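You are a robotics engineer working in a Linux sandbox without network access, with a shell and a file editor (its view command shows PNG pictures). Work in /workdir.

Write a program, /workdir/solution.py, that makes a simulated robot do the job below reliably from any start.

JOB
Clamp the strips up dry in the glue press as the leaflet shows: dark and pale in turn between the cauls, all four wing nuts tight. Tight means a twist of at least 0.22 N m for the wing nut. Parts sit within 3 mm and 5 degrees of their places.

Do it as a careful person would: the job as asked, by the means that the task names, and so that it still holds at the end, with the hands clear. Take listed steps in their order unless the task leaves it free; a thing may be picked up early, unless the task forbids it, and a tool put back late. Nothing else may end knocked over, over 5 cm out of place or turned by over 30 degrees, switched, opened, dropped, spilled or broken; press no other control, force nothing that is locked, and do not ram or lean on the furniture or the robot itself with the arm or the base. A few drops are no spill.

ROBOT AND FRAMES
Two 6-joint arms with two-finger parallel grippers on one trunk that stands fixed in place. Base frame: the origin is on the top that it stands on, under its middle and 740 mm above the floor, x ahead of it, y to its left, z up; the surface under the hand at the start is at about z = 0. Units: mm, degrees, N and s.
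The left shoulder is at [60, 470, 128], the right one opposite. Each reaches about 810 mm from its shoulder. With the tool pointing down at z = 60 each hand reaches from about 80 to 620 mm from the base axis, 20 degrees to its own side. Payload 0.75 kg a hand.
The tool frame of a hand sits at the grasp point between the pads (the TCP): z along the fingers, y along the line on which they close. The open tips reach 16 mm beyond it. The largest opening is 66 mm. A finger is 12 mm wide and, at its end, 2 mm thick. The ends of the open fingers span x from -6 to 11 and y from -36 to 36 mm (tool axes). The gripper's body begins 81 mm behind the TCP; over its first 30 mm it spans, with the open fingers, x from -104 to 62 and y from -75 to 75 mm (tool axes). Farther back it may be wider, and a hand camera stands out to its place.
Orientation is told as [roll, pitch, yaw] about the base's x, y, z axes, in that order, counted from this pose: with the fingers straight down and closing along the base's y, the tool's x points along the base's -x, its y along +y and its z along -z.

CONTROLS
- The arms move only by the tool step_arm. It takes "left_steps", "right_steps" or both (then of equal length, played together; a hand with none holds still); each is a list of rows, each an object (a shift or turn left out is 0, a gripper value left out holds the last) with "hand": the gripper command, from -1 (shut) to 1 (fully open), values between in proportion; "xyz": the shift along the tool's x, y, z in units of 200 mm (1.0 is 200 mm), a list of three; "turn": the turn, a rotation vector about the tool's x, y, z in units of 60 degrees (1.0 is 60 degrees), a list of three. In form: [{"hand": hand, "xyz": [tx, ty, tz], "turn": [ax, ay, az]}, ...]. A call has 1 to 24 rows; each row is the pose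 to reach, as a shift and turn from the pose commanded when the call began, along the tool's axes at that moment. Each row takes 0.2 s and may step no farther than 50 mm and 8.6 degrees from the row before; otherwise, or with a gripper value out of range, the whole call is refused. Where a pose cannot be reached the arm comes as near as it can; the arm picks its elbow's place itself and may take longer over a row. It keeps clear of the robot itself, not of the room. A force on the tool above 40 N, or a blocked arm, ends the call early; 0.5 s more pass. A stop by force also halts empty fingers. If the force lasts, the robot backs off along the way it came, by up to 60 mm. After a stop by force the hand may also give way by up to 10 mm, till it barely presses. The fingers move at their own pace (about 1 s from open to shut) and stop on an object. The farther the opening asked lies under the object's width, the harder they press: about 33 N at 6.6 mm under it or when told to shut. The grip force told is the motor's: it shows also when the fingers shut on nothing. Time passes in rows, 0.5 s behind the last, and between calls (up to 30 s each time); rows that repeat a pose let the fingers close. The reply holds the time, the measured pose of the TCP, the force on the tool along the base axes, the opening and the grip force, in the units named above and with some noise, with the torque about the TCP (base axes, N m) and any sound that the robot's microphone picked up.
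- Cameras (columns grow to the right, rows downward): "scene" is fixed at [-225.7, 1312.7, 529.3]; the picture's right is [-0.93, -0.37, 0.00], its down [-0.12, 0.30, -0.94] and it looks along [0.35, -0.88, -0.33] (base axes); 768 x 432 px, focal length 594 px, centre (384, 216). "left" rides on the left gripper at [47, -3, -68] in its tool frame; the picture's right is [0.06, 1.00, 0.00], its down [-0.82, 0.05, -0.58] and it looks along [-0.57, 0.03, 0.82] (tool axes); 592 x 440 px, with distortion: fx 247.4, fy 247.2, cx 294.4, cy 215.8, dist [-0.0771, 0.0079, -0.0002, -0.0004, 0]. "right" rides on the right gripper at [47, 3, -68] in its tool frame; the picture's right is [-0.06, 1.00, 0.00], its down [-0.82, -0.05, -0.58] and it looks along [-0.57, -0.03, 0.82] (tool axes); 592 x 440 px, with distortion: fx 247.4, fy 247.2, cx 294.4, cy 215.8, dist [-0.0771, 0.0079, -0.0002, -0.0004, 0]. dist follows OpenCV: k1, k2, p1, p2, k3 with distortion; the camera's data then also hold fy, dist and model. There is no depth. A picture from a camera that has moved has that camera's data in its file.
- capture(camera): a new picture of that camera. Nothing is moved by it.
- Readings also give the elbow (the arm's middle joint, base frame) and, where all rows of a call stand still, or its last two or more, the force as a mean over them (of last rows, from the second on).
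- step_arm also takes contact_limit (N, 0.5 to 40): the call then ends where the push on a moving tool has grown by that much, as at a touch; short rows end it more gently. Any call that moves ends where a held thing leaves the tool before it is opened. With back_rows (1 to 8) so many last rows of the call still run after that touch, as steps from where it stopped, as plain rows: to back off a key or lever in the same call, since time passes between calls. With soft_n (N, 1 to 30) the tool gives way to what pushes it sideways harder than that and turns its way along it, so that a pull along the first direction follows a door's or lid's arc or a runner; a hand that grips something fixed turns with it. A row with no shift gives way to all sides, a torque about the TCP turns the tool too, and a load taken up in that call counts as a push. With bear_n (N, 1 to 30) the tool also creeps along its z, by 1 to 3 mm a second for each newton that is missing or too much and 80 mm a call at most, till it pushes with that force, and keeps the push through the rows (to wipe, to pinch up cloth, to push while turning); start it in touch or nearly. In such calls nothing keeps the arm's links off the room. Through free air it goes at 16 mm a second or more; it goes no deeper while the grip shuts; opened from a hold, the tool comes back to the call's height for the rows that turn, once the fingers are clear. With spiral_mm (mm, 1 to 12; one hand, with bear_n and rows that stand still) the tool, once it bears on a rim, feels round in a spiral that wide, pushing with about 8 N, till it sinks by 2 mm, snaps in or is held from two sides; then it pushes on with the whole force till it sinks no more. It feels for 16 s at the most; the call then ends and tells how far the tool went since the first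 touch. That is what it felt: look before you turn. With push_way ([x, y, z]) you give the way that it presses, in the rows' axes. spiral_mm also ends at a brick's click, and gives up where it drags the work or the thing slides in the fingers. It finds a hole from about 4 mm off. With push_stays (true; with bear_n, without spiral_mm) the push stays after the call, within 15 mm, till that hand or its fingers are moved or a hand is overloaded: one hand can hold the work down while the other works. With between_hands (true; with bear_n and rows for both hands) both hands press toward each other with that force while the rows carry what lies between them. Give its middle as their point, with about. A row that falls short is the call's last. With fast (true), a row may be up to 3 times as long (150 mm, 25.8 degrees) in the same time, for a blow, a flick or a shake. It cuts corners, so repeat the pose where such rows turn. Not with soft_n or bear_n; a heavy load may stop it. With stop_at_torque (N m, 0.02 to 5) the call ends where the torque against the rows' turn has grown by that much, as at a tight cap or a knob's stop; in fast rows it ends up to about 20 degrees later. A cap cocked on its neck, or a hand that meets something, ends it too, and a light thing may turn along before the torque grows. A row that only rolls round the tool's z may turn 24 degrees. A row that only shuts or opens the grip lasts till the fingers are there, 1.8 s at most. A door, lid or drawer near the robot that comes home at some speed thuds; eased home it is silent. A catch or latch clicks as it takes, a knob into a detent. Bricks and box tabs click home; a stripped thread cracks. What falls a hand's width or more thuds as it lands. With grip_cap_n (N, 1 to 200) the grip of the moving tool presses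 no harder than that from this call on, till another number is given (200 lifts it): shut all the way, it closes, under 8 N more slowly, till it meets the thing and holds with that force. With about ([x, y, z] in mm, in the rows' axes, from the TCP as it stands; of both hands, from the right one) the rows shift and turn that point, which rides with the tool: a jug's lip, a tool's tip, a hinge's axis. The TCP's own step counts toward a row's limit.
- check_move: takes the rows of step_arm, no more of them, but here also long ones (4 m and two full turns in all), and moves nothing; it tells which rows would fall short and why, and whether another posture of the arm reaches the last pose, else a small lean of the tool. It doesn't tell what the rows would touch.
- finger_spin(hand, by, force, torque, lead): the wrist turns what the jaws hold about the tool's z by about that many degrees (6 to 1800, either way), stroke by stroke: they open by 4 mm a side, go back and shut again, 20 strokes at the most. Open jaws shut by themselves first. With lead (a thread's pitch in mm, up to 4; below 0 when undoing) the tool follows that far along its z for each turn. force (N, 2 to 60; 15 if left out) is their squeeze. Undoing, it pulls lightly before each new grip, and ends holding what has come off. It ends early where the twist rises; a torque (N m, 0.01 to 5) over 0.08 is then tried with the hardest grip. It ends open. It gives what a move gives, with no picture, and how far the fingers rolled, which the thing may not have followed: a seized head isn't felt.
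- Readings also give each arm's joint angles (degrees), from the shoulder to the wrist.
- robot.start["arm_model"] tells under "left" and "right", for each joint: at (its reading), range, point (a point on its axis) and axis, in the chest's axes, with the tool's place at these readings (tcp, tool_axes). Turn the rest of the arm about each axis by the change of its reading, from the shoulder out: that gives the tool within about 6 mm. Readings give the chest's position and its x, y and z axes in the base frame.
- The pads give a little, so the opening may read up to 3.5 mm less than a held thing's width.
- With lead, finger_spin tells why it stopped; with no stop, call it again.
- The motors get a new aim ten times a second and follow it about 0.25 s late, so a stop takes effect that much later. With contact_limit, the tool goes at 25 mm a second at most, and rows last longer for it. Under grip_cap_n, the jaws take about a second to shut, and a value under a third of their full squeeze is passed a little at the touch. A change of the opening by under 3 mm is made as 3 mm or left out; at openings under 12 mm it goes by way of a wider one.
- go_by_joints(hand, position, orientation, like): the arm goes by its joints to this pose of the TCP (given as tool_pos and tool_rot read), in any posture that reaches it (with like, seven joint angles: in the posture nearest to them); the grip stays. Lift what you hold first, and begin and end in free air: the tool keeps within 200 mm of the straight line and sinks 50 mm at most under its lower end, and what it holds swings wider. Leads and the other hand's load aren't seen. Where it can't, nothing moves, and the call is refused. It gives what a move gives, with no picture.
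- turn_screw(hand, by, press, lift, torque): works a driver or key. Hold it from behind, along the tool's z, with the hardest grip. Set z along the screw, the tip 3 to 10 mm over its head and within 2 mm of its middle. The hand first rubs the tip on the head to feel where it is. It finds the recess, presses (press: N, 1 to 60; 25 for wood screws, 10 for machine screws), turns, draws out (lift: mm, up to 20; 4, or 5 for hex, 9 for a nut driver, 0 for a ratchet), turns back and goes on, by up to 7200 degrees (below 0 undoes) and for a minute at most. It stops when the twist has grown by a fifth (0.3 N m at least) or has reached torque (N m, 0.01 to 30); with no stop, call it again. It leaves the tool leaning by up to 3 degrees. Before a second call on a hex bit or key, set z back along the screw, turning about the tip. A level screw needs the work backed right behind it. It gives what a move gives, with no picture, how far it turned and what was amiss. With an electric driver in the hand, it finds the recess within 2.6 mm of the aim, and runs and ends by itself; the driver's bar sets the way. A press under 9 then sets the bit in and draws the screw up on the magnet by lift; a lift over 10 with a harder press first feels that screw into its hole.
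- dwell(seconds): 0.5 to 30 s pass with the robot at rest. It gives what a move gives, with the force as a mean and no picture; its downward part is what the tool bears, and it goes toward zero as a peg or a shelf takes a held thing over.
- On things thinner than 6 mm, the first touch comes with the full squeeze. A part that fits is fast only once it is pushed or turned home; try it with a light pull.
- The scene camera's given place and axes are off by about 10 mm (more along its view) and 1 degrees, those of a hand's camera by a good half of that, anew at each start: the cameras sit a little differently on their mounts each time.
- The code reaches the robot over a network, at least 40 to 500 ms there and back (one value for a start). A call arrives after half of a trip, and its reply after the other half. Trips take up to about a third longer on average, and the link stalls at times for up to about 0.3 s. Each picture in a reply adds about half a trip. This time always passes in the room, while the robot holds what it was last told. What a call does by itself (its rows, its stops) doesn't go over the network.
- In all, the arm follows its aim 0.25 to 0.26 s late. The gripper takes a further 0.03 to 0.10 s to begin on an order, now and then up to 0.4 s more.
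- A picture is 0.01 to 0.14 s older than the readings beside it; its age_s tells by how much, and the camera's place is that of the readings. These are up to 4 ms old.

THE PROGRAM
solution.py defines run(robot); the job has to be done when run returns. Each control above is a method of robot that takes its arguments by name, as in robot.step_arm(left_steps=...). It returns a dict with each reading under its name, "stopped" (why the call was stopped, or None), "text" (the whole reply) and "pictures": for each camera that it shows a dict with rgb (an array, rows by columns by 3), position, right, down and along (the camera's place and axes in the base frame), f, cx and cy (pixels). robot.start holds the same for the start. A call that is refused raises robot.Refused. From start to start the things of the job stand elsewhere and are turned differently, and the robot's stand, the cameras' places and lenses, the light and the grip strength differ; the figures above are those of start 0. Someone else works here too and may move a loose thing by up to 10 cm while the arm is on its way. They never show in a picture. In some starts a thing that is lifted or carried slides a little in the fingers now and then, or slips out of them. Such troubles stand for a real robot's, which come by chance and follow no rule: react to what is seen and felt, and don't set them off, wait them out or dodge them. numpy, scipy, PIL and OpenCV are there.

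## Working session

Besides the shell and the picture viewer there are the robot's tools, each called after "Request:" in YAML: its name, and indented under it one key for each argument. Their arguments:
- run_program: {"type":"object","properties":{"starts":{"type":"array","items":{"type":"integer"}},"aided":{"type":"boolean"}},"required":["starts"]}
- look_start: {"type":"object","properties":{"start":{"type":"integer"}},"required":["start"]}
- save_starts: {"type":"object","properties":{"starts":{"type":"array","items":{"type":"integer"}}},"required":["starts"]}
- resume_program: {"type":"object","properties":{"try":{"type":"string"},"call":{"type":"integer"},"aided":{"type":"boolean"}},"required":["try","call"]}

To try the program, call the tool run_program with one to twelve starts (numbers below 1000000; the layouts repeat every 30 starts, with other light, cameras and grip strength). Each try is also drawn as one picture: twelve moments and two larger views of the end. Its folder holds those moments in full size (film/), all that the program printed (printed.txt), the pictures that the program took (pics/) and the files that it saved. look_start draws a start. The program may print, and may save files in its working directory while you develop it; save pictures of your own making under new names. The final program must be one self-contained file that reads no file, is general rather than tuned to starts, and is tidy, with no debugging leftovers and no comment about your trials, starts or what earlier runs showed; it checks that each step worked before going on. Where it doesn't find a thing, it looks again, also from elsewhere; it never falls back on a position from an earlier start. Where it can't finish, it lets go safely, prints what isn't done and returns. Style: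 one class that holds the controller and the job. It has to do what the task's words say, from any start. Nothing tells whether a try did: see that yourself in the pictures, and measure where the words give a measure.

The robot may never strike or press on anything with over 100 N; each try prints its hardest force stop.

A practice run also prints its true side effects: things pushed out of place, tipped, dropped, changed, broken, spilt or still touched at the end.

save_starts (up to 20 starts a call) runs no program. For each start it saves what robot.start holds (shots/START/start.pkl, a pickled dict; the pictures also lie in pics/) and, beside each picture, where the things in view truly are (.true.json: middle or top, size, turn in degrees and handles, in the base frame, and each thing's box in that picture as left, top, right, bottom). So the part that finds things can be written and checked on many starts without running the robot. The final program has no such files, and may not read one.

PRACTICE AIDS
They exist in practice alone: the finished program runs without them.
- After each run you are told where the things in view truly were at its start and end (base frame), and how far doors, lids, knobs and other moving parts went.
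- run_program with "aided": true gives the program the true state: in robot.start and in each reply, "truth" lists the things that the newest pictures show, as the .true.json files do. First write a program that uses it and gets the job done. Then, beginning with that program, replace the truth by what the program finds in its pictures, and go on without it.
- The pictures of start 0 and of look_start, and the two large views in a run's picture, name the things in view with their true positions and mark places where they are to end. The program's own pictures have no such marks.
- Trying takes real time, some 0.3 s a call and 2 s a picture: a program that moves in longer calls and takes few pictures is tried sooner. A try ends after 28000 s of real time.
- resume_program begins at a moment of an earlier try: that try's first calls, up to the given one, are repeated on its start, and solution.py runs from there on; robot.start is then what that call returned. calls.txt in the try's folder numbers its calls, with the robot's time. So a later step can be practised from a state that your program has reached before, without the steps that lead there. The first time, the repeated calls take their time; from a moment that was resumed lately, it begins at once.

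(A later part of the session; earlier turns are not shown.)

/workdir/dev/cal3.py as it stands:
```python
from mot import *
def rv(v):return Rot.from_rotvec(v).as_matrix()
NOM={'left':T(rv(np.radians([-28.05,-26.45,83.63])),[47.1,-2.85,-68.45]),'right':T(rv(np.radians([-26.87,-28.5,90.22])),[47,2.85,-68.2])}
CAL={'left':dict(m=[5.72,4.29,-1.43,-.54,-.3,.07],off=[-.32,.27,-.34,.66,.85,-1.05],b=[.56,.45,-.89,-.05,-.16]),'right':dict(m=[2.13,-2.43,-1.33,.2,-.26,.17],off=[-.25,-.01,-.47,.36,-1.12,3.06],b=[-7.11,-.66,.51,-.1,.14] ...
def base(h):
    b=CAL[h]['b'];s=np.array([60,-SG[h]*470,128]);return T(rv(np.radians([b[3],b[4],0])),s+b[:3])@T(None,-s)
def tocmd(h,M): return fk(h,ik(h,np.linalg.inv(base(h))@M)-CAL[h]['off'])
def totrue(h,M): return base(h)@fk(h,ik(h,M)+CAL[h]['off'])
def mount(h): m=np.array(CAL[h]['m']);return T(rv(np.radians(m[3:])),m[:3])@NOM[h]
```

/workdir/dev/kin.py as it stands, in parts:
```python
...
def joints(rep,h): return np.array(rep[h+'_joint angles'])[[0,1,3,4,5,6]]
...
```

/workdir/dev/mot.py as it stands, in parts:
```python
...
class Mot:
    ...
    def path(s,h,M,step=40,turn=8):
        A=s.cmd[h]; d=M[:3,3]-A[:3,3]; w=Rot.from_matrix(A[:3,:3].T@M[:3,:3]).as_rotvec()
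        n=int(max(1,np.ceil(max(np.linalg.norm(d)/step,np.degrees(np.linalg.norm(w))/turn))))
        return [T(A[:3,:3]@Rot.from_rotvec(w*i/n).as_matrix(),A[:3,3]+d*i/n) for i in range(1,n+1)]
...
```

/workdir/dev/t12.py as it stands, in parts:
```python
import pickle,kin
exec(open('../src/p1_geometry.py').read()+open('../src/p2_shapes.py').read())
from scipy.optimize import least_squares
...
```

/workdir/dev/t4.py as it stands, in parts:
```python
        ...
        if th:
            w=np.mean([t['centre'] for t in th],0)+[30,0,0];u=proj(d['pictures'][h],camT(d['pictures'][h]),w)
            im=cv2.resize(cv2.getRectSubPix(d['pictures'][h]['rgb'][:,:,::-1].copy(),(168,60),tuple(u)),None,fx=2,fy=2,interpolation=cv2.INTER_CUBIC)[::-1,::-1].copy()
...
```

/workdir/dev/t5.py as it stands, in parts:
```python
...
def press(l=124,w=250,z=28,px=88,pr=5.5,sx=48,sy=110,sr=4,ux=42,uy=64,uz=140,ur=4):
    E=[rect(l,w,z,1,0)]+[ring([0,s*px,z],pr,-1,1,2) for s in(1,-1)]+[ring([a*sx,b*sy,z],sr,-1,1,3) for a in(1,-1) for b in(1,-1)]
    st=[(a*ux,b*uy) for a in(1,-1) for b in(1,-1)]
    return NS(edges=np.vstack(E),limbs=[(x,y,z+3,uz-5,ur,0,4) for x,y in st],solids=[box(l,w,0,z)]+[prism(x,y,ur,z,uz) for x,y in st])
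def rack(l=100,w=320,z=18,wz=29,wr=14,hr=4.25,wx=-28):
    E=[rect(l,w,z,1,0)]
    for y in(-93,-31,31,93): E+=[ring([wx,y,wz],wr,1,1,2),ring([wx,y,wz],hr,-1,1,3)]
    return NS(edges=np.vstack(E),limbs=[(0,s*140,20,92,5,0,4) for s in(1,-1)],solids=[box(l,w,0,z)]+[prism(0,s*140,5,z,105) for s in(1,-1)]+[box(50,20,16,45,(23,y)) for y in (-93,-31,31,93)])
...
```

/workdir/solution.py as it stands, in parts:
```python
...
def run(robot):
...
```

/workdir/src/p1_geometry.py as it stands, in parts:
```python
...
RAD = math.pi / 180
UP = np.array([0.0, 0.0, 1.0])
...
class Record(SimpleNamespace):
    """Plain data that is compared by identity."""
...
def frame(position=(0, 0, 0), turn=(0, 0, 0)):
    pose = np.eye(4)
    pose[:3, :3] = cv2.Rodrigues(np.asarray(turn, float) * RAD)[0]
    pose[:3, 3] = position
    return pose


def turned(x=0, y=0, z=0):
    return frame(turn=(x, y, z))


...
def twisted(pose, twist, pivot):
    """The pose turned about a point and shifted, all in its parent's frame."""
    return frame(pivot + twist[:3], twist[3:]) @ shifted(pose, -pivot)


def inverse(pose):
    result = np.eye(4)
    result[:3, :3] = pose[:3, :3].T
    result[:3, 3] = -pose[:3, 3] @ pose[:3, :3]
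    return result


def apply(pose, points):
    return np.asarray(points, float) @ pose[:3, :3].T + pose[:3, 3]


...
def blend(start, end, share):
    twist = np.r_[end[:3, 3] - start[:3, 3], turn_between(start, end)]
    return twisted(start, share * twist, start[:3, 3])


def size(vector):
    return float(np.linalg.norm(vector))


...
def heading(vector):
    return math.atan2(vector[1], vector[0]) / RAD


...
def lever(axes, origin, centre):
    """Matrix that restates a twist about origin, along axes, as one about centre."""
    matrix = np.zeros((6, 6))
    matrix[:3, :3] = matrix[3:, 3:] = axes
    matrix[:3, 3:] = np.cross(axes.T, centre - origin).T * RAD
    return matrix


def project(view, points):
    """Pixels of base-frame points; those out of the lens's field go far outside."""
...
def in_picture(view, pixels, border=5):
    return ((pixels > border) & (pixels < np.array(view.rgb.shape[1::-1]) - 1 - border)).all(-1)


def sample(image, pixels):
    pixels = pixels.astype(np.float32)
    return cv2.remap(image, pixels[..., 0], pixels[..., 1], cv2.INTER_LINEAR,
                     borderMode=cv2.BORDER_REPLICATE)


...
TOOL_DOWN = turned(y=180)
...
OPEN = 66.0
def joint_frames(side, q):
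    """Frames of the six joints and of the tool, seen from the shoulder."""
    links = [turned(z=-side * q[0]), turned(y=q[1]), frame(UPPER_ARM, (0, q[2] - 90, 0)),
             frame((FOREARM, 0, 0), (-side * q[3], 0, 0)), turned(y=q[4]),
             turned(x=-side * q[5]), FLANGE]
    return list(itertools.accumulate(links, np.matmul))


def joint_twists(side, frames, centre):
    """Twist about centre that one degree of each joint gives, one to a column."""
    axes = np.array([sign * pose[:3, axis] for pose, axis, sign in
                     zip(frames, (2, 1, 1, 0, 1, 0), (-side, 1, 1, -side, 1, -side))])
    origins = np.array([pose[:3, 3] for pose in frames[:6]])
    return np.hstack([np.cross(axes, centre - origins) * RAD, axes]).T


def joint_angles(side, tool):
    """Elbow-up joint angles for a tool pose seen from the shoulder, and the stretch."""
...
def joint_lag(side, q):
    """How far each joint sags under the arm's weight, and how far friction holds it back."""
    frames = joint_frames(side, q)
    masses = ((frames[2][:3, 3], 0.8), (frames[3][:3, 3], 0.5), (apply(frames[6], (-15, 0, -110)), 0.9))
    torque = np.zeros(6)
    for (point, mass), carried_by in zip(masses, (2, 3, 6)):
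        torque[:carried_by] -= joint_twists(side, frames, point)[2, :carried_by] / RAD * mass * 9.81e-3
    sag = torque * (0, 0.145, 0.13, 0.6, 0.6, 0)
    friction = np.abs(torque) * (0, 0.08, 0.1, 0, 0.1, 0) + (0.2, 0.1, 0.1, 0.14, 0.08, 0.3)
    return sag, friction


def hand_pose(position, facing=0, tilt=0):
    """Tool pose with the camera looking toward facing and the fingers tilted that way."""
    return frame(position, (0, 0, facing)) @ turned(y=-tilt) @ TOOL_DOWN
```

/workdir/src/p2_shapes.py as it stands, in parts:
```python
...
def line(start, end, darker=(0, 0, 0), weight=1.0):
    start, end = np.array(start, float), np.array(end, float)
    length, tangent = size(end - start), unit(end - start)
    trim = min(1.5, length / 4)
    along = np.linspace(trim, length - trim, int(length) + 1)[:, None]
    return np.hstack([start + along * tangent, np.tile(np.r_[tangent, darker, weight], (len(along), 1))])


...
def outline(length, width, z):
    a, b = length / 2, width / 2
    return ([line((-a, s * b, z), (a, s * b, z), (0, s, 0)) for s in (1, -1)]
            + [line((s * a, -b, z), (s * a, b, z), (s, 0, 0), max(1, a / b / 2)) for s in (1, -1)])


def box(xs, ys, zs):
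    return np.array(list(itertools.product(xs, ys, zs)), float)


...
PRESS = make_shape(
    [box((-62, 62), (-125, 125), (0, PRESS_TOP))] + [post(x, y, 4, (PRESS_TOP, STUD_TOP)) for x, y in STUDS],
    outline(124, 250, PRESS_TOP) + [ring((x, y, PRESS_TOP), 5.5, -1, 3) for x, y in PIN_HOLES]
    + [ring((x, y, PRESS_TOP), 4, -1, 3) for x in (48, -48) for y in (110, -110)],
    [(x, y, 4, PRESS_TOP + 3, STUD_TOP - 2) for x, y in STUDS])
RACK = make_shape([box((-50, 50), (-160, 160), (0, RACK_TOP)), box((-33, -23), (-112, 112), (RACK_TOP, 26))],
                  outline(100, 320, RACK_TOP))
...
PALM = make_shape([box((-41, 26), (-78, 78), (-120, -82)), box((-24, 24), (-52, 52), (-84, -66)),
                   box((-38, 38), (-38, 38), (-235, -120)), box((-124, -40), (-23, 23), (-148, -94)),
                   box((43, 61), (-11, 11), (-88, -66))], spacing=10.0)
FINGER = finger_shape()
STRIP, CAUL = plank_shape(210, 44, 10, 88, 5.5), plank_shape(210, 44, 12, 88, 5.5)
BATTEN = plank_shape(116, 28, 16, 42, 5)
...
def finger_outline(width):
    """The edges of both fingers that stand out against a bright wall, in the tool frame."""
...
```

```bash
cd /workdir/src; python3 - <<'E'
s=open('p1_geometry.py').read()
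s=s.replace("sag = torque * (0, 0.145, 0.13, 0.6, 0.6, 0)","sag = torque * (0, 0.11, 0.2, 0.5, 0.6, 0)")
s=s.replace("(0, 0.08, 0.1, 0, 0.1, 0) + (0.2, 0.1, 0.1, 0.14, 0.08, 0.3)","(0, 0.07, 0.1, 0, 0.1, 0) + (0.2, 0.06, 0.08, 0.13, 0.08, 0.3)")
open('p1_geometry.py','w').write(s)
s=open('p2_shapes.py').read()
s+='''def hand_parts(width):
    """The hand's solids as (pose in the tool frame, shape)."""
    finger = frame((0, width / 2, 0))
    return [(finger, FINGER), (np.diag([1, -1, 1, 1]) @ finger, FINGER), (np.eye(4), PALM)]


def limbs(rounds, eye):
    """The outlines that upright cylinders show to an eye."""
    edges = []
    for x, y, radius, low, high in rounds:
        distance = size(eye[:2] - (x, y))
        for s in (1, -1) if distance > 1.5 * radius else ():
            angle = heading(eye[:2] - (x, y)) * RAD + s * math.acos(radius / distance)
            at = (x + radius * math.cos(angle), y + radius * math.sin(angle))
            edges.append(line((*at, low), (*at, high)))
    return edges


def crossing(planes, eye, points, grow):
    """Where sight lines (0 at the eye, 1 at the point) enter and leave a solid; inf if they miss."""
    slope = (points - eye) @ planes[:, :3].T
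    at = (grow - planes[:, :3] @ eye - planes[:, 3]) / np.where(np.abs(slope) < 1e-9, 1e-9, slope)
    enter, leave = np.where(slope < 0, at, -1e9).max(1), np.where(slope >= 0, at, 1e9).min(1)
    hit = (enter < leave) & (leave > 0)
    return np.where(hit, enter, np.inf), np.where(hit, leave, np.inf)


def visible(eye, points, bodies):
    """Which points are neither hidden by a body nor seen close past its outline."""
    seen = np.ones(len(points), bool)
    lengths = np.linalg.norm(points - eye, axis=1)
    for pose, shape in bodies:
        offset = apply(pose, shape.centre) - eye
        along = np.clip((points - eye) @ offset / lengths, 0, lengths)
        near = np.flatnonzero(seen & (offset @ offset - along * (2 * (points - eye) @ offset / lengths - along)
                                      < (shape.radius + 2) ** 2))
        local_eye, local = apply(inverse(pose), eye), apply(inverse(pose), points[near])
        for planes in shape.planes if len(near) else ():
            seen[near] &= (((1 - crossing(planes, local_eye, local, -0.3)[0]) * lengths[near] < 0.5)
                           & (crossing(planes, local_eye, local, 1.5)[1] > 1))
    return seen


def gap_to(cloud, parts, most=30.0):
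    """The least distance from a cloud of points to solids given as (pose, shape)."""
    gap = most
    for pose, shape in parts:
        offsets = cloud - apply(pose, shape.centre)
        local = apply(inverse(pose), cloud[np.einsum("ij,ij->i", offsets, offsets) < (shape.radius + most) ** 2])
        for planes, (low, high) in zip(shape.planes, shape.bounds):
            margin = max(gap, 0)
            near = local[((local > low - margin) & (local < high + margin)).all(1)]
            if len(near):
                gap = min(gap, (near @ planes[:, :3].T + planes[:, 3]).max(1).min())
    return gap


'''
open('p2_shapes.py','w').write(s)
E
cat > p3_state.py <<'E'
# --------------------------------------------------------------------- job
# Spreads are standard deviations of a twist.

SLACK = np.array([0.4, 0.4, 0.4, 0.08, 0.08, 0.08])
GRAIN = np.array([0.06, 0.06, 0.06, 0.03, 0.03, 0.03])
SEEN = 0.45


def flat(shift, turn):
    """Spread of a thing that lies on a known level."""
    return np.array([shift, shift, 0.1, 0.03, 0.03, turn])


class GluePress:
    """Controls both arms and does the job."""

    def __init__(self, robot):
        self.robot = robot
        self.random = np.random.default_rng(0)
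        self.cov = np.zeros((0, 0))
        self.blocks, self.things, self.views = [], [], []
        self.press = self.rack = None
        self.arms = [self.new_arm("left", 1), self.new_arm("right", -1)]

    # ------------------------------------------------------------ estimate

    def new_block(self, pose, spread, **more):
        """Six more unknowns for the filter: a pose in its parent's frame."""
        block = Record(slot=slice(len(self.cov), len(self.cov) + 6), **more)
        self.cov = np.pad(self.cov, (0, 6))
        self.blocks.append(block)
        self.assume(block, pose, spread)
        return block

    def assume(self, block, pose, spread, pivot=(0, 0, 0)):
        """Start a block afresh; its twists turn about the pivot, given in its own frame."""
        block.pose, block.pivot = pose, np.array(pivot, float)
        self.cov[block.slot] = self.cov[:, block.slot] = 0
        self.doubt(block, spread)

    def doubt(self, block, spread):
        self.cov[block.slot, block.slot] += np.diag(np.square(spread))

    def new_thing(self, name, shape, pose, spread):
        thing = self.new_block(pose, spread, name=name, shape=shape, holder=None, placed=False)
        self.things.append(thing)
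        return thing

    def new_arm(self, name, side):
        start = self.robot.start
        read = self.read_tool(start, name)
        arm = Record(name=name, side=side, shoulder=frame((60, side * 470, 128)), offset=np.zeros(6),
                     width=start[name + "_width"], asked=OPEN, way=np.ones(6), trim=np.zeros((2, 6)),
                     told_mount=inverse(read) @ self.read_camera(start["pictures"][name]))
        arm.q = self.read_joints(arm, read)
        arm.joints = self.new_block(None, np.zeros(6))
        arm.base, arm.mount = self.new_block(arm.shoulder, GRAIN), self.new_block(arm.told_mount, GRAIN)
        arm.slack = self.new_block(np.eye(4), SLACK)
        self.doubt_arm(arm)
        # The hand starts out commanded level, and sags below that.
        arm.command = self.read_joints(arm, hand_pose(read[:3, 3] + 7.8 * UP, start[name + "_tool_rot"][2]))
        return arm

    def doubt_arm(self, arm):
        self.assume(arm.joints, None, (1.5, 1.5, 1.5, 3, 3, 3))
        self.assume(arm.base, arm.base.pose, (5, 5, 4, 0.4, 0.4, 0))
        self.assume(arm.mount, arm.mount.pose, (5, 5, 7, 0.5, 0.5, 0.5))

    @staticmethod
    def read_tool(reply, name):
        roll, pitch, yaw = reply[name + "_tool_rot"]
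        return frame(reply[name + "_tool_pos"], (0, 0, yaw)) @ turned(y=pitch) @ turned(x=roll) @ TOOL_DOWN

    @staticmethod
    def read_camera(picture):
        axes = np.array([picture["right"], picture["down"], picture["along"]], float).T
        return frame(picture["position"], Rotation.from_matrix(axes).as_rotvec(degrees=True))

    @staticmethod
    def read_joints(arm, read):
        return joint_angles(arm.side, inverse(arm.shoulder) @ read)[0]

    def note_joints(self, arm, q):
        """Take new joint readings; what the arm model leaves unexplained fades with the way gone."""
        keep = math.exp(-np.abs(q - arm.q).max() / 15)
        arm.q, arm.slack.pose = q, blend(np.eye(4), arm.slack.pose, keep)
        self.cov[arm.slack.slot] *= keep
        self.cov[:, arm.slack.slot] *= keep
        self.doubt(arm.slack, SLACK * math.sqrt(1 - keep ** 2))

    def tool(self, arm, q=None):
        """Where the tool truly is at these joint readings."""
        q = arm.q if q is None else q
        return arm.base.pose @ joint_frames(arm.side, q + arm.offset)[-1] @ arm.slack.pose

    def where(self, thing):
        return self.tool(thing.holder) @ thing.pose if thing.holder else thing.pose

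    def held(self, arm):
        return next((thing for thing in self.things if thing.holder is arm), None)

    def influence(self, block, arm, centre):
        """How the filter's unknowns twist a block (riding on an arm, or not) about centre."""
        matrix, parent = np.zeros((6, len(self.cov))), np.eye(4)
        if arm:
            frames = [arm.base.pose @ pose for pose in joint_frames(arm.side, arm.q + arm.offset)]
            parent = frames[-1] @ arm.slack.pose
            matrix[:, arm.joints.slot] = joint_twists(arm.side, frames, centre)
            matrix[:, arm.base.slot] = lever(np.eye(3), arm.base.pose[:3, 3], centre)
            matrix[:, arm.slack.slot] = lever(frames[-1][:3, :3], parent[:3, 3], centre)
        if block.slot:
            matrix[:, block.slot] = lever(parent[:3, :3], apply(parent @ block.pose, block.pivot), centre)
        return matrix

    def measure(self, view, thing, least=SEEN):
        """Fit a thing to the arm's present view and, if it matches, learn from that."""
        arm, pose = view.arm, self.where(thing)
        view.camera = self.tool(arm) @ arm.mount.pose
        pivot = apply(pose, thing.pivot)
        effect = self.influence(thing, thing.holder, pivot) - self.influence(arm.mount, arm, pivot)
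        before = effect @ self.cov @ effect.T + np.diag(GRAIN ** 2)
        fit = self.fit([view], thing, pose, pivot, before)
        if fit.match < least:
            return None
        gain = np.linalg.solve(before, effect @ self.cov).T
        change = gain @ fit.twist
        self.cov -= gain @ (before - fit.cov) @ gain.T
        self.cov = (self.cov + self.cov.T) / 2
        for block in self.blocks:
            if block.pose is not None:
                block.pose = twisted(block.pose, change[block.slot], apply(block.pose, block.pivot))
        for each in self.arms:
            each.offset = each.offset + change[each.joints.slot]
        view.camera = self.tool(arm) @ arm.mount.pose
        return fit

E
cat > p4_vision.py <<'E'
    # -------------------------------------------------------------- vision

    def snap(self, arm):
        picture = self.robot.capture(camera=arm.name)["pictures"][arm.name]
        self.note_joints(arm, self.read_joints(arm, self.read_camera(picture) @ inverse(arm.told_mount)))
        other = self.other(arm)
        return Record(arm=arm, q=arm.q, width=arm.width, rgb=np.asarray(picture["rgb"])[..., :3].astype(np.uint8),
                      focal=np.array([picture["f"], picture.get("fy", picture["f"])]),
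                      centre=np.array([picture["cx"], picture["cy"]]), distortion=picture.get("dist", [0] * 5),
                      camera=self.tool(arm) @ arm.mount.pose,
                      other_hand=[(self.tool(other) @ pose, shape) for pose, shape in hand_parts(other.width)])

    def look(self, arm):
        """Take a picture, and place the camera by the press and the rack."""
        view = self.snap(arm)
        for fixture in (self.press, self.rack):
            self.measure(view, fixture)
        return view

    def in_the_way(self, view, but=None):
        """Everything known that can hide something in a view."""
        tool = view.camera @ inverse(view.arm.mount.pose)
        return ([(tool @ pose, shape) for pose, shape in hand_parts(view.width)[:2]] + view.other_hand
                + [(self.where(thing), thing.shape) for thing in self.things if thing is not but])

    def marks(self, view, thing, pose, pivot, spacing=3.0):
        """Evenly spaced points on the edges that a thing at this pose would show in a view."""
        eye = view.camera[:3, 3]
        edges = np.vstack([thing.shape.edges, *limbs(thing.shape.rounds, apply(inverse(pose), eye))])
        pixels = project(view, apply(pose, edges[:, :3]))
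        way = np.minimum(np.linalg.norm(np.diff(pixels, axis=0, prepend=0), axis=1), spacing).cumsum()
        keep = np.unique(way // spacing, return_index=True)[1]
        keep = keep[in_picture(view, pixels[keep])]
        own = [(pose, thing.shape)] if thing.slot is None else self.in_the_way(view, thing) + [(pose, thing.shape)]
        keep = keep[visible(eye, apply(pose, edges[keep, :3]), own)]
        edges, pixels, points = edges[keep], pixels[keep], apply(pose, edges[keep, :3])
        slopes = np.stack([project(view, points + 0.01 * axis) - pixels for axis in np.eye(3)], -1) / 0.01
        tangents, darker = (np.einsum("nij,nj->ni", slopes, edges[:, k:k + 3] @ pose[:3, :3].T) for k in (3, 6))
        normals = tangents[:, ::-1] * (-1, 1) / (np.linalg.norm(tangents, axis=1, keepdims=True) + 1e-9)
        polarity = np.sign((normals * darker).sum(1))
        if thing.slot and (thing.holder or thing.placed):
            polarity = polarity * (edges[:, 9] > 2.5)
        pull = np.einsum("ni,nij->nj", normals, slopes)
        return Record(view=view, points=points, pixels=pixels, normals=normals, polarity=polarity,
                      weights=edges[:, 9], jacobian=np.c_[pull, np.cross(points - pivot, pull) * RAD])

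    @staticmethod
    def probe(marks, reach):
        """The four strongest edges across each mark: their offsets in pixels, and strengths."""
        steps = np.arange(-reach - 3, reach + 3.01, 0.5)
        across = marks.pixels[:, None] + steps[:, None] * marks.normals[:, None]
        along = (marks.normals[:, ::-1] * (-1, 1))[:, None]
        light = cv2.LUT(marks.view.rgb, (np.arange(256, dtype=np.float32) / 255) ** 2.2)
        profile = sum(sample(light, across + k * along) for k in (-1, 0, 1)) / 3
        slope = 2 * gaussian_filter1d(profile, 1.6, axis=1, order=1)
        steep = np.sqrt((slope ** 2).mean(2))
        before, middle, after = steep[:, :-2], steep[:, 1:-1], steep[:, 2:]
        peaks = ((middle > before) & (middle >= after) & (np.abs(steps[1:-1]) <= reach)
                 & (slope.mean(2)[:, 1:-1] * marks.polarity[:, None] <= 0.2 * middle))
        contrast = peaks * middle * 116 / (profile[:, 1:-1].mean(2) + 0.005) ** 0.545
        offsets = steps[1:-1] + np.clip((before - after) / 4 / np.minimum(before - 2 * middle + after, -1e-6), -0.3, 0.3)
        best = np.argsort(-contrast, 1)[:, :4]
        return np.take_along_axis(offsets, best, 1), np.clip((np.take_along_axis(contrast, best, 1) - 1.5) / 6, 0, 1)

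    def edge_map(self, view, blur):
        """Blurred edge directions of a view, with and without their sense; the fingers are left out."""
        smooth = cv2.GaussianBlur(view.rgb.astype(np.float32), (0, 0), 1.0)
        gx, gy = cv2.Sobel(smooth, -1, 1, 0, scale=1 / 8), cv2.Sobel(smooth, -1, 0, 1, scale=1 / 8)
        power = (gx * gx + gy * gy).mean(2, keepdims=True) + 9
        field = np.dstack([gx.mean(2), gy.mean(2), (gx * gx - gy * gy).mean(2), 2 * (gx * gy).mean(2)])
        field[..., :2] *= np.sqrt(power - 8.99)
        return cv2.GaussianBlur(field / power, (0, 0), blur) * math.hypot(1, blur / 1.5)

    def hunt(self, all_marks, pivot, cov, doubt):
        """Random search, within a covariance, for the twist that lays the marks on edges."""
        values, vectors = np.linalg.eigh(cov)
        root, best = vectors * np.sqrt(np.maximum(values, 0)), np.zeros(6)
        for scale, count in ((1.2, 2000), (0.4, 700), (0.12, 500)):
            draws = np.vstack([best, best + scale * self.random.standard_normal((count, 6))])
            twists = draws @ root.T
            turns = Rotation.from_rotvec(twists[:, 3:], degrees=True).as_matrix()
            score, total = 0, 0
            for marks in all_marks:
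                points = (marks.points - pivot) @ turns.transpose(0, 2, 1) + (pivot + twists[:, :3])[:, None]
                pixels = project(marks.view, points)
                field = sample(self.edge_map(marks.view, max(0.7, doubt * scale / 6)), pixels)
                (nx, ny), signed = marks.normals.T, marks.polarity != 0
                wanted = np.c_[-marks.normals * marks.polarity[:, None], nx * nx - ny * ny, 2 * nx * ny]
                wanted *= (marks.weights * np.where(signed, 0.5, 1))[:, None]
                score = score + np.einsum("dnk,nk,dn->d", field, wanted, in_picture(marks.view, pixels))
                total += marks.weights.sum()
            best = draws[np.argmax(score / total - 0.004 * (draws ** 2).sum(1))]
        return root @ best

    def fit(self, views, thing, pose, pivot, cov):
        """The twist about pivot that lays a thing's edges on those in the views, and how well it does."""
        def marks_at(twist, spacing=3.0):
            found = (self.marks(view, thing, twisted(pose, twist, pivot), pivot + twist[:3], spacing) for view in views)
            found = [marks for marks in found if len(marks.points)]
            return found if sum(len(marks.points) for marks in found) * spacing >= 30 else []

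        fit = Record(twist=np.zeros(6), cov=cov, match=0.0, count=0, pose=pose)
        all_marks = marks_at(fit.twist)
        if not all_marks:
            return fit
        jacobian = np.vstack([marks.jacobian for marks in all_marks])
        doubt = math.sqrt(np.percentile(((jacobian @ cov) * jacobian).sum(1), 80))
        if doubt > 2.5:
            fit.twist = self.hunt(marks_at(fit.twist, 3.0 + len(jacobian) / 60) or all_marks, pivot, cov, doubt)
        for reach, widths in ((6, (2.5, 2.5, 1.5, 1.5)), (3, (1.0, 1.0, 0.7, 0.7, 0.7))):
            all_marks, start = marks_at(fit.twist), fit.twist
            if not all_marks:
                return fit
            jacobian = np.vstack([marks.jacobian for marks in all_marks])
            offsets, strengths = map(np.vstack, zip(*(self.probe(marks, reach) for marks in all_marks)))
            for width in widths:
                misses = (jacobian @ (fit.twist - start))[:, None] - offsets
                shares = strengths * np.exp(-0.5 * (misses / width) ** 2)
                found = shares.sum(1)
                matches = found / (found + 0.15) * strengths.max(1)
                weights = matches / width ** 2 / (1 + len(found) / 100)
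                information = (jacobian.T * weights) @ jacobian
                push = jacobian.T @ (weights * (shares * misses).sum(1) / (found + 1e-9))
                fit.cov = cov @ np.linalg.inv(np.eye(6) + information @ cov)
                fit.twist = fit.cov @ (information @ fit.twist - push)
        fit.match = float(np.average(matches, weights=np.concatenate([marks.weights for marks in all_marks])))
        fit.count, fit.pose = len(matches), twisted(pose, fit.twist, pivot)
        return fit

    def scan(self, views, shape, level, centre, span, yaws, count, step=2.5):
        """Likely poses of a flat shape whose edges lie at a level, best first, from a map seen from above."""
        edges = shape.edges[::max(1, len(shape.edges) // 120)]
        rim = int(np.linalg.norm(edges[:, :2], axis=1).max() / step) + 2
        xs, ys = (centre[k] + step * np.arange(-int(span[k] / step) - rim, int(span[k] / step) + rim + 1) for k in (0, 1))
        grid = np.stack(np.broadcast_arrays(xs[:, None], ys, level), -1)
        field, cover = np.zeros((len(xs), len(ys), 2), np.float32), 0.2
        for view in views:
            pixels, coarse = project(view, grid), grid[::3, ::3]
            seen = visible(view.camera[:3, 3], coarse.reshape(-1, 3), self.in_the_way(view))
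            seen = cv2.resize(seen.reshape(coarse.shape[:2]).astype(np.uint8), grid.shape[1::-1])
            seen = cv2.erode(seen * in_picture(view, pixels), np.ones((5, 5)))
            weight = seen * ((view.camera[2, 3] - level) / np.linalg.norm(grid - view.camera[:3, 3], axis=2)) ** 2
            grey = cv2.GaussianBlur(sample(view.rgb.astype(np.float32).mean(2), pixels), (0, 0), 1.0)
            slope = np.dstack([cv2.Sobel(grey, -1, 0, 1, scale=1 / 8), cv2.Sobel(grey, -1, 1, 0, scale=1 / 8)])
            field += slope * (weight / (np.linalg.norm(slope, axis=2) + 3))[..., None]
            cover = cover + weight
        field = cv2.split((field / cover[..., None]).astype(np.float32))
        scores = []
        for yaw in yaws:
            kernel, turn = np.zeros((2, 2 * rim + 1, 2 * rim + 1), np.float32), turned(z=yaw)
            cells = np.round(apply(turn, edges[:, :3])[:, :2] / step).astype(int) + rim
            for k in (0, 1):
                np.add.at(kernel[k], tuple(cells.T), -apply(turn, edges[:, 6:9])[:, k] * edges[:, 9] / edges[:, 9].sum())
            scores.append(sum(cv2.filter2D(field[k], -1, kernel[k]) for k in (0, 1))[rim:-rim, rim:-rim])
        score, best_yaw, poses = np.max(scores, 0), np.argmax(scores, 0), []
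        while len(poses) < count and score.max() > 0.12:
            i, j = np.unravel_index(score.argmax(), score.shape)
            poses.append(frame((xs[i + rim], ys[j + rim], level - shape.edges[0, 2]), (0, 0, yaws[best_yaw[i, j]])))
            cv2.circle(score, (int(j), int(i)), int(14 / step), 0, -1)
        return poses

    def confirm(self, views, thing, pose, spread):
        """Refine a likely pose in the views that show it best."""
        shown = [len(self.marks(view, thing, pose, pose[:3, 3]).points) for view in views]
        best = [views[k] for k in np.argsort(shown)[::-1][:3]]
        fit = self.fit(best, thing, pose, pose[:3, 3], np.diag(np.square(spread)))
        fit.views = best
        return fit

    def colour(self, views, thing, pose):
        """The median colour of a plank's upper face."""
        high = thing.shape.corners.max(0)
        points = apply(pose, box(np.linspace(-0.6, 0.6, 13) * high[0], np.linspace(-0.6, 0.6, 5) * high[1], high[2:]))
        colours = []
        for view in views:
            pixels = project(view, points)
            seen = in_picture(view, pixels) & visible(view.camera[:3, 3], points, self.in_the_way(view, thing))
            colours += list(sample(view.rgb, pixels[None])[0][seen])
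        return np.median(colours, 0) if len(colours) > 5 else None

E
cat > ../dev/build.py <<'E'
import glob,sys
src=''.join(open(f).read() for f in sorted(glob.glob('/workdir/src/p*.py')))
open('/workdir/job.py','w').write(src)
if len(sys.argv)>1 and sys.argv[1]=='final': open('/workdir/solution.py','w').write(src)
elif len(sys.argv)>1: open('/workdir/solution.py','w').write(src+'\n\nDEV=%r\n'%dict(a.split('=') for a in sys.argv[2:])+open('/workdir/dev/hooks.py').read())
E
cd ../dev; python3 build.py; cat > off1.py <<'E'
import sys,pickle,time;sys.path.insert(0,'/workdir')
from job import *
np.set_printoptions(precision=2,suppress=True,linewidth=170)
GluePress.other=lambda s,a:s.arms[a is s.arms[0]]
class Fake:
    def capture(s,camera): return {'pictures':{camera:s.pic}}
for run in('004_start3','004_start0'):
    L=pickle.load(open(f'../runs/{run}/log.pkl','rb'));r=Fake();r.start=pickle.load(open(f'../shots/{run[-1]}/start.pkl','rb'))
    j=GluePress(r);V=[];FV=[]
    for a in j.arms:
        j.other(a).q=np.array([0,0,90,0,90,0.])
        P=[x for x in L if x['kind']=='pic' and x['h']==a.name]
        for x in P[8:20]+P[0:6:2]:
            r.pic=x['pic'];a.width=x['rep'][a.name+'_width'];(V if x['tag']=='cal' else FV).append(j.snap(a))
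    t=time.time();probe=Record(shape=PRESS,slot=True,holder=None,placed=False)
    for v in V[:3]+V[12:15]:
        c=j.scan([v],PRESS,28,(250,0),(160,260),np.arange(-12,13,3),3,4.)
        print(v.arm.name,[(p[:2,3],round(heading(p[:,0])),round(j.confirm([v],probe,p,(6,6,12,3,3,3)).match,2)) for p in c])
    print(time.time()-t)
    j.press=j.new_thing('press',PRESS,j.scan(V[:1],PRESS,28,(250,0),(160,260),np.arange(-12,13,3),3,4.)[0],flat(30,5))
    for p in range(2):
        out=[]
        for v in V:
            j.note_joints(v.arm,v.q);f=j.measure(v,j.press);out.append(round(f.match,2) if f else 0)
        print(out,time.time()-t)
        for v in FV:
            j.note_joints(v.arm,v.q);f=j.measure(v,Record(shape=finger_outline(v.width),slot=None,holder=v.arm,pose=np.eye(4),pivot=np.zeros(3)));print(f and (round(f.match,2),f.twist))
        for a in j.arms: print(a.name,a.offset,a.mount.pose[:3,3]-a.told_mount[:3,3],a.base.pose[:3,3]-a.shoulder[:3,3],np.sqrt(np.diag(j.cov))[a.mount.slot])
        print(j.press.pose[:3,3],heading(j.press.pose[:,0]))
        if p==0:
            for a in j.arms:j.doubt_arm(a)
            j.assume(j.press,j.press.pose,flat(30,5))
    for v in V:v.camera=j.tool(v.arm,v.q)@v.arm.mount.pose
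    probe.shape=RACK;c=j.scan(V,RACK,18,j.press.pose[:2,3]+(205,0),(100,120),np.arange(-12,13,2),3);print([(p[:2,3],round(j.confirm(V,probe,p,flat(3,2)).match,2)) for p in c],time.time()-t)
    j.rack=j.new_thing('rack',RACK,c[0],flat(3,2))
    for shape,n in((STRIP,14),(BATTEN,8)):
        probe.shape=shape
        for p in j.scan(V,shape,shape.thickness+.5,(340,0),(280,680),np.arange(0,180,3),n):
            f=j.confirm(V,probe,p,(2,2,1,.1,.1,2));print(f.pose[:3,3],round(heading(f.pose[:,0])),round(f.match,2),f.count,j.colour(f.views,probe,f.pose))
        print(time.time()-t)
E
python3 off1.py
```

```text
left [(array([298.,  -8.]), 0, 0.83), (array([310.,  -4.]), 6, 0.77), (array([298.,  40.]), 3, 0.33)]
left [(array([290.,  -8.]), 0, 0.78), (array([278.,  -4.]), -6, 0.75), (array([374.,   0.]), 9, 0.21)]
left [(array([298.,  -8.]), 3, 0.65), (array([294.,  68.]), 0, 0.26), (array([290.,  12.]), -3, 0.62)]
right [(array([286.,  -4.]), 3, 0.75), (array([286., -80.]), 3, 0.25), (array([274.,   0.]), 9, 0.75)]
right [(array([294.,  -4.]), 3, 0.78), (array([306.,  -8.]), 9, 0.78), (array([298.,   8.]), -6, 0.78)]
right [(array([302.,  -4.]), 3, 0.75), (array([298.,  40.]), 3, 0.23), (array([290.,  -8.]), -3, 0.74)]
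3.556497097015381
[0.83, 0.78, 0.69, 0.76, 0.81, 0.72, 0.75, 0.72, 0.78, 0.76, 0.67, 0.75, 0.74, 0.78, 0.77, 0.76, 0.69, 0.84, 0.84, 0.72, 0.81, 0.74, 0.83, 0.75] 4.786722898483276
(0.87, array([-0.12, -0.27, -0.2 ,  0.82, -0.03, -0.69]))
(0.87, array([-0.  , -0.02, -0.  ,  0.02, -0.  , -0.03]))
(0.87, array([ 0.  , -0.03,  0.  , -0.01, -0.  , -0.  ]))
(0.86, array([ 0.56,  0.9 ,  0.15, -0.23,  0.03,  0.15]))
(0.87, array([0.03, 0.07, 0.02, 0.01, 0.  , 0.  ]))
(0.87, array([ 0.02,  0.06,  0.01,  0.01, -0.  ,  0.  ]))
left [-0.79  0.45 -0.25  0.67  0.81 -2.13] [ 6.11  2.51 -1.02] [ 0.25 -0.93 -1.05] [0.09 0.18 0.17 0.06 0.05 0.11]
right [ 0.12 -0.33 -0.1   0.27 -1.09  2.64] [ 2.83 -2.44 -1.76] [-0.2   0.69 -1.81] [0.08 0.16 0.16 0.06 0.05 0.1 ]
[296.05   0.51   0.  ] 0.5345679581610091
[0.82, 0.78, 0.69, 0.75, 0.81, 0.72, 0.75, 0.72, 0.78, 0.76, 0.66, 0.75, 0.75, 0.77, 0.77, 0.76, 0.69, 0.84, 0.84, 0.72, 0.81, 0.74, 0.83, 0.75] 6.004046678543091
(0.87, array([-0.16, -0.26, -0.24,  0.06, -0.05, -0.04]))
(0.87, array([-0.  , -0.04, -0.  ,  0.  , -0.  , -0.01]))
(0.87, array([ 0.  , -0.05,  0.  , -0.01, -0.  ,  0.  ]))
(0.86, array([ 0.37,  0.84,  0.16, -0.04,  0.02, -0.  ]))
(0.87, array([ 0.03,  0.07,  0.01,  0.01,  0.  , -0.  ]))
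(0.87, array([ 0.02,  0.06,  0.01,  0.01, -0.  ,  0.  ]))
left [-0.78  0.64 -0.29  0.67  0.84 -2.2 ] [ 6.1   2.42 -1.03] [ 0.35 -0.84 -1.24] [0.09 0.18 0.17 0.06 0.05 0.11]
right [ 0.12 -0.37 -0.11  0.28 -1.11  2.66] [ 2.86 -2.44 -1.74] [-0.3   0.6  -1.87] [0.08 0.16 0.16 0.06 0.05 0.1 ]
[296.12   0.6    0.  ] 0.5150781586067027
[(array([501.12,   3.1 ]), 0.76), (array([501.12, -19.4 ]), 0.59), (array([503.62, -31.9 ]), 0.57)] 8.021120309829712
[ 344.01 -259.4     4.79] 1 0.85 431 [168. 146. 105.]
[308.25 190.69   6.5 ] -1 0.86 610 [ 87. 114.  99.]
[ 336.21 -192.75    6.58] 0 0.85 607 [ 85. 113.  98.]
[ 390.21 -319.41    5.66] 179 0.86 298 [148.  124.5  89.5]
[272.47 341.73   5.81] 7 0.8 397 [98. 74. 63.]
[332.71 255.18   4.57] 2 0.8 558 [95.5 73.  60.5]
[ 548.01 -424.5     5.64] 159 0.83 180 [127. 104.  72.]
[ 321.81 -259.76    4.54] 1 0.45 402 [180. 154. 114.]
[299.91 526.74   5.05] 174 0.85 143 [124. 102.  92.]
[ 314.29 -192.83    5.25] 0 0.42 611 [ 83. 112.  97.]
[330.04 190.16   5.39] -1 0.43 611 [ 87. 113.  98.]
[ 366.45 -259.47    4.06] 0 0.43 480 [164. 140. 101.]
[ 358.08 -192.97    4.83] 0 0.42 594 [ 83. 111.  95.]
[249.4  339.37   5.03] 7 0.46 413 [99. 78. 65.]
15.474024057388306
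[394.96  72.94   8.23] 107 0.87 322 [155. 120.  90.]
[383.31 -86.59   8.06] 83 0.86 282 [158. 124.  94.]
[397.94  -6.53   7.73] 77 0.38 266 [63. 58. 48.]
[ 297.58 -258.05    9.  ] 0 0.19 328 [182. 156. 116.]
[392.51 -86.97   8.31] 95 0.36 289 [154. 120.  92.]
[386.01 153.96   6.88] 85 0.27 382 [60. 53. 45.]
[388.96  92.45   8.22] 107 0.37 353 [146.5 113.   87. ]
[354.22 182.76   6.88] -1 0.26 396 [ 88. 114.  99.]
20.18892192840576
left [(array([242.,   0.]), 3, 0.85), (array([230.,  -4.]), -3, 0.76), (array([238.,  44.]), 3, 0.32)]
left [(array([242.,  -4.]), 3, 0.8), (array([230.,  -8.]), 9, 0.8), (array([382.,   8.]), 0, 0.18)]
left [(array([242.,   0.]), 3, 0.75), (array([230.,  -4.]), -3, 0.75), (array([238.,  84.]), 3, 0.2)]
right [(array([250., -16.]), -3, 0.82), (array([246., -56.]), 0, 0.26), (array([238., -20.]), 3, 0.82)]
right [(array([266., -16.]), 0, 0.83), (array([278., -20.]), 6, 0.83), (array([254.,  -8.]), 6, 0.83)]
right [(array([266.,   4.]), 0, 0.77), (array([250.,   4.]), 6, 0.78), (array([262.,  16.]), 0, 0.63)]
3.274731159210205
[0.84, 0.8, 0.75, 0.77, 0.82, 0.72, 0.8, 0.76, 0.81, 0.79, 0.71, 0.76, 0.82, 0.82, 0.77, 0.83, 0.79, 0.79, 0.82, 0.78, 0.81, 0.82, 0.72, 0.82] 4.333435773849487
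(0.87, array([-0.33,  0.14, -0.31, -0.08, -0.08,  0.05]))
(0.87, array([ 0.01, -0.01, -0.02, -0.01, -0.  , -0.01]))
(0.87, array([ 0.01, -0.01, -0.03,  0.  , -0.  , -0.02]))
(0.87, array([ 0.53,  0.72, -1.32, -0.08, -0.11, -0.05]))
(0.87, array([ 0.  ,  0.07, -0.07,  0.  , -0.01,  0.01]))
(0.87, array([ 0.01,  0.04, -0.03, -0.  , -0.01,  0.01]))
left [-0.03  0.16  0.12 -0.43  0.08 -2.07] [-1.87  0.86 -0.12] [-1.53  2.   -0.32] [0.08 0.14 0.15 0.06 0.05 0.08]
right [-1.16 -0.01  0.64  4.72 -0.59 -1.79] [-5.1   5.05 11.34] [ 1.54 -2.07  1.42] [0.06 0.12 0.13 0.05 0.04 0.08]
[241.87   2.62  -0.  ] 0.2297726212894702
[0.84, 0.8, 0.75, 0.78, 0.82, 0.73, 0.8, 0.76, 0.81, 0.8, 0.71, 0.76, 0.82, 0.83, 0.77, 0.83, 0.79, 0.79, 0.82, 0.78, 0.81, 0.82, 0.72, 0.82] 5.513171434402466
(0.87, array([-0.35,  0.06, -0.27, -0.  , -0.07, -0.  ]))
(0.87, array([ 0.01, -0.01, -0.02, -0.01, -0.  , -0.01]))
(0.87, array([ 0.  , -0.01, -0.03,  0.  , -0.  , -0.02]))
(0.87, array([ 0.33,  0.64, -1.1 , -0.06, -0.1 , -0.06]))
(0.87, array([ 0.  ,  0.06, -0.06,  0.  , -0.01,  0.01]))
(0.87, array([ 0.01,  0.04, -0.03, -0.  , -0.01,  0.01]))
left [-0.07  0.3   0.07 -0.44  0.1  -2.1 ] [-1.87  0.84 -0.13] [-1.58  2.18 -0.38] [0.08 0.14 0.15 0.06 0.05 0.08]
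right [-1.19  0.24  0.43  4.76 -0.46 -1.85] [-5.09  5.07 11.37] [ 1.57 -2.26  1.16] [0.06 0.12 0.13 0.05 0.04 0.08]
[242.19   2.86  -0.  ] 0.2509890831371456
[(array([452.19,   2.86]), 0.77), (array([364.69,  37.86]), 0.27), (array([452.19,  75.36]), 0.49)] 7.556058168411255
[ 305.16 -257.97    6.49] 5 0.86 404 [168. 144. 103.]
[ 215.66 -175.08    7.11] 4 0.85 744 [ 97. 128. 113.]
[261.99 178.34   6.66] 1 0.86 563 [ 90. 114. 100.]
[ 288.51 -331.67    5.53] 0 0.87 257 [161. 136.  97.]
[326.08 260.98   5.23] 4 0.81 507 [95. 70. 55.]
[296.4  335.25   5.85] 5 0.75 380 [93.  69.5 55. ]
[ 294.28 -445.32    5.46] 28 0.86 227 [134. 109.  75.]
[356.22 501.79   5.42] 63 0.82 155 [146. 126. 117.]
[ 193.33 -176.65    6.11] 4 0.43 741 [102. 135. 119.]
[ 327.38 -256.2     6.41] 5 0.46 440 [167.  142.  101.5]
[ 237.89 -173.5     6.16] 4 0.42 736 [ 91. 123. 106.]
[ 282.96 -259.89    6.35] 5 0.48 390 [175. 156. 113.]
[ 303.   -244.87    6.15] 13 0.26 429 [173. 150. 110.]
[240.24 178.05   5.92] 1 0.43 573 [ 92. 120. 102.]
15.127632141113281
[337.39  72.38   8.8 ] 98 0.86 305 [160. 123.  92.]
[325.9  -67.15   9.51] 93 0.85 349 [162. 130. 101.]
[335.22 -67.65   8.42] 81 0.36 344 [162. 128.  98.]
[ 257.77 -253.21    5.39] 5 0.26 323 [182. 162. 123.]
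[ 242.22 -318.44    6.37] 1 0.34 193 [165. 145. 107.]
[334.67  92.28   8.04] 98 0.36 325 [143. 109.  82.]
[215.78 170.46   5.84] 0 0.23 402 [ 89. 115. 100.]
[ 260.77 -167.58    7.55] -1 0.22 452 [ 89. 119. 102.]
20.573480367660522
```

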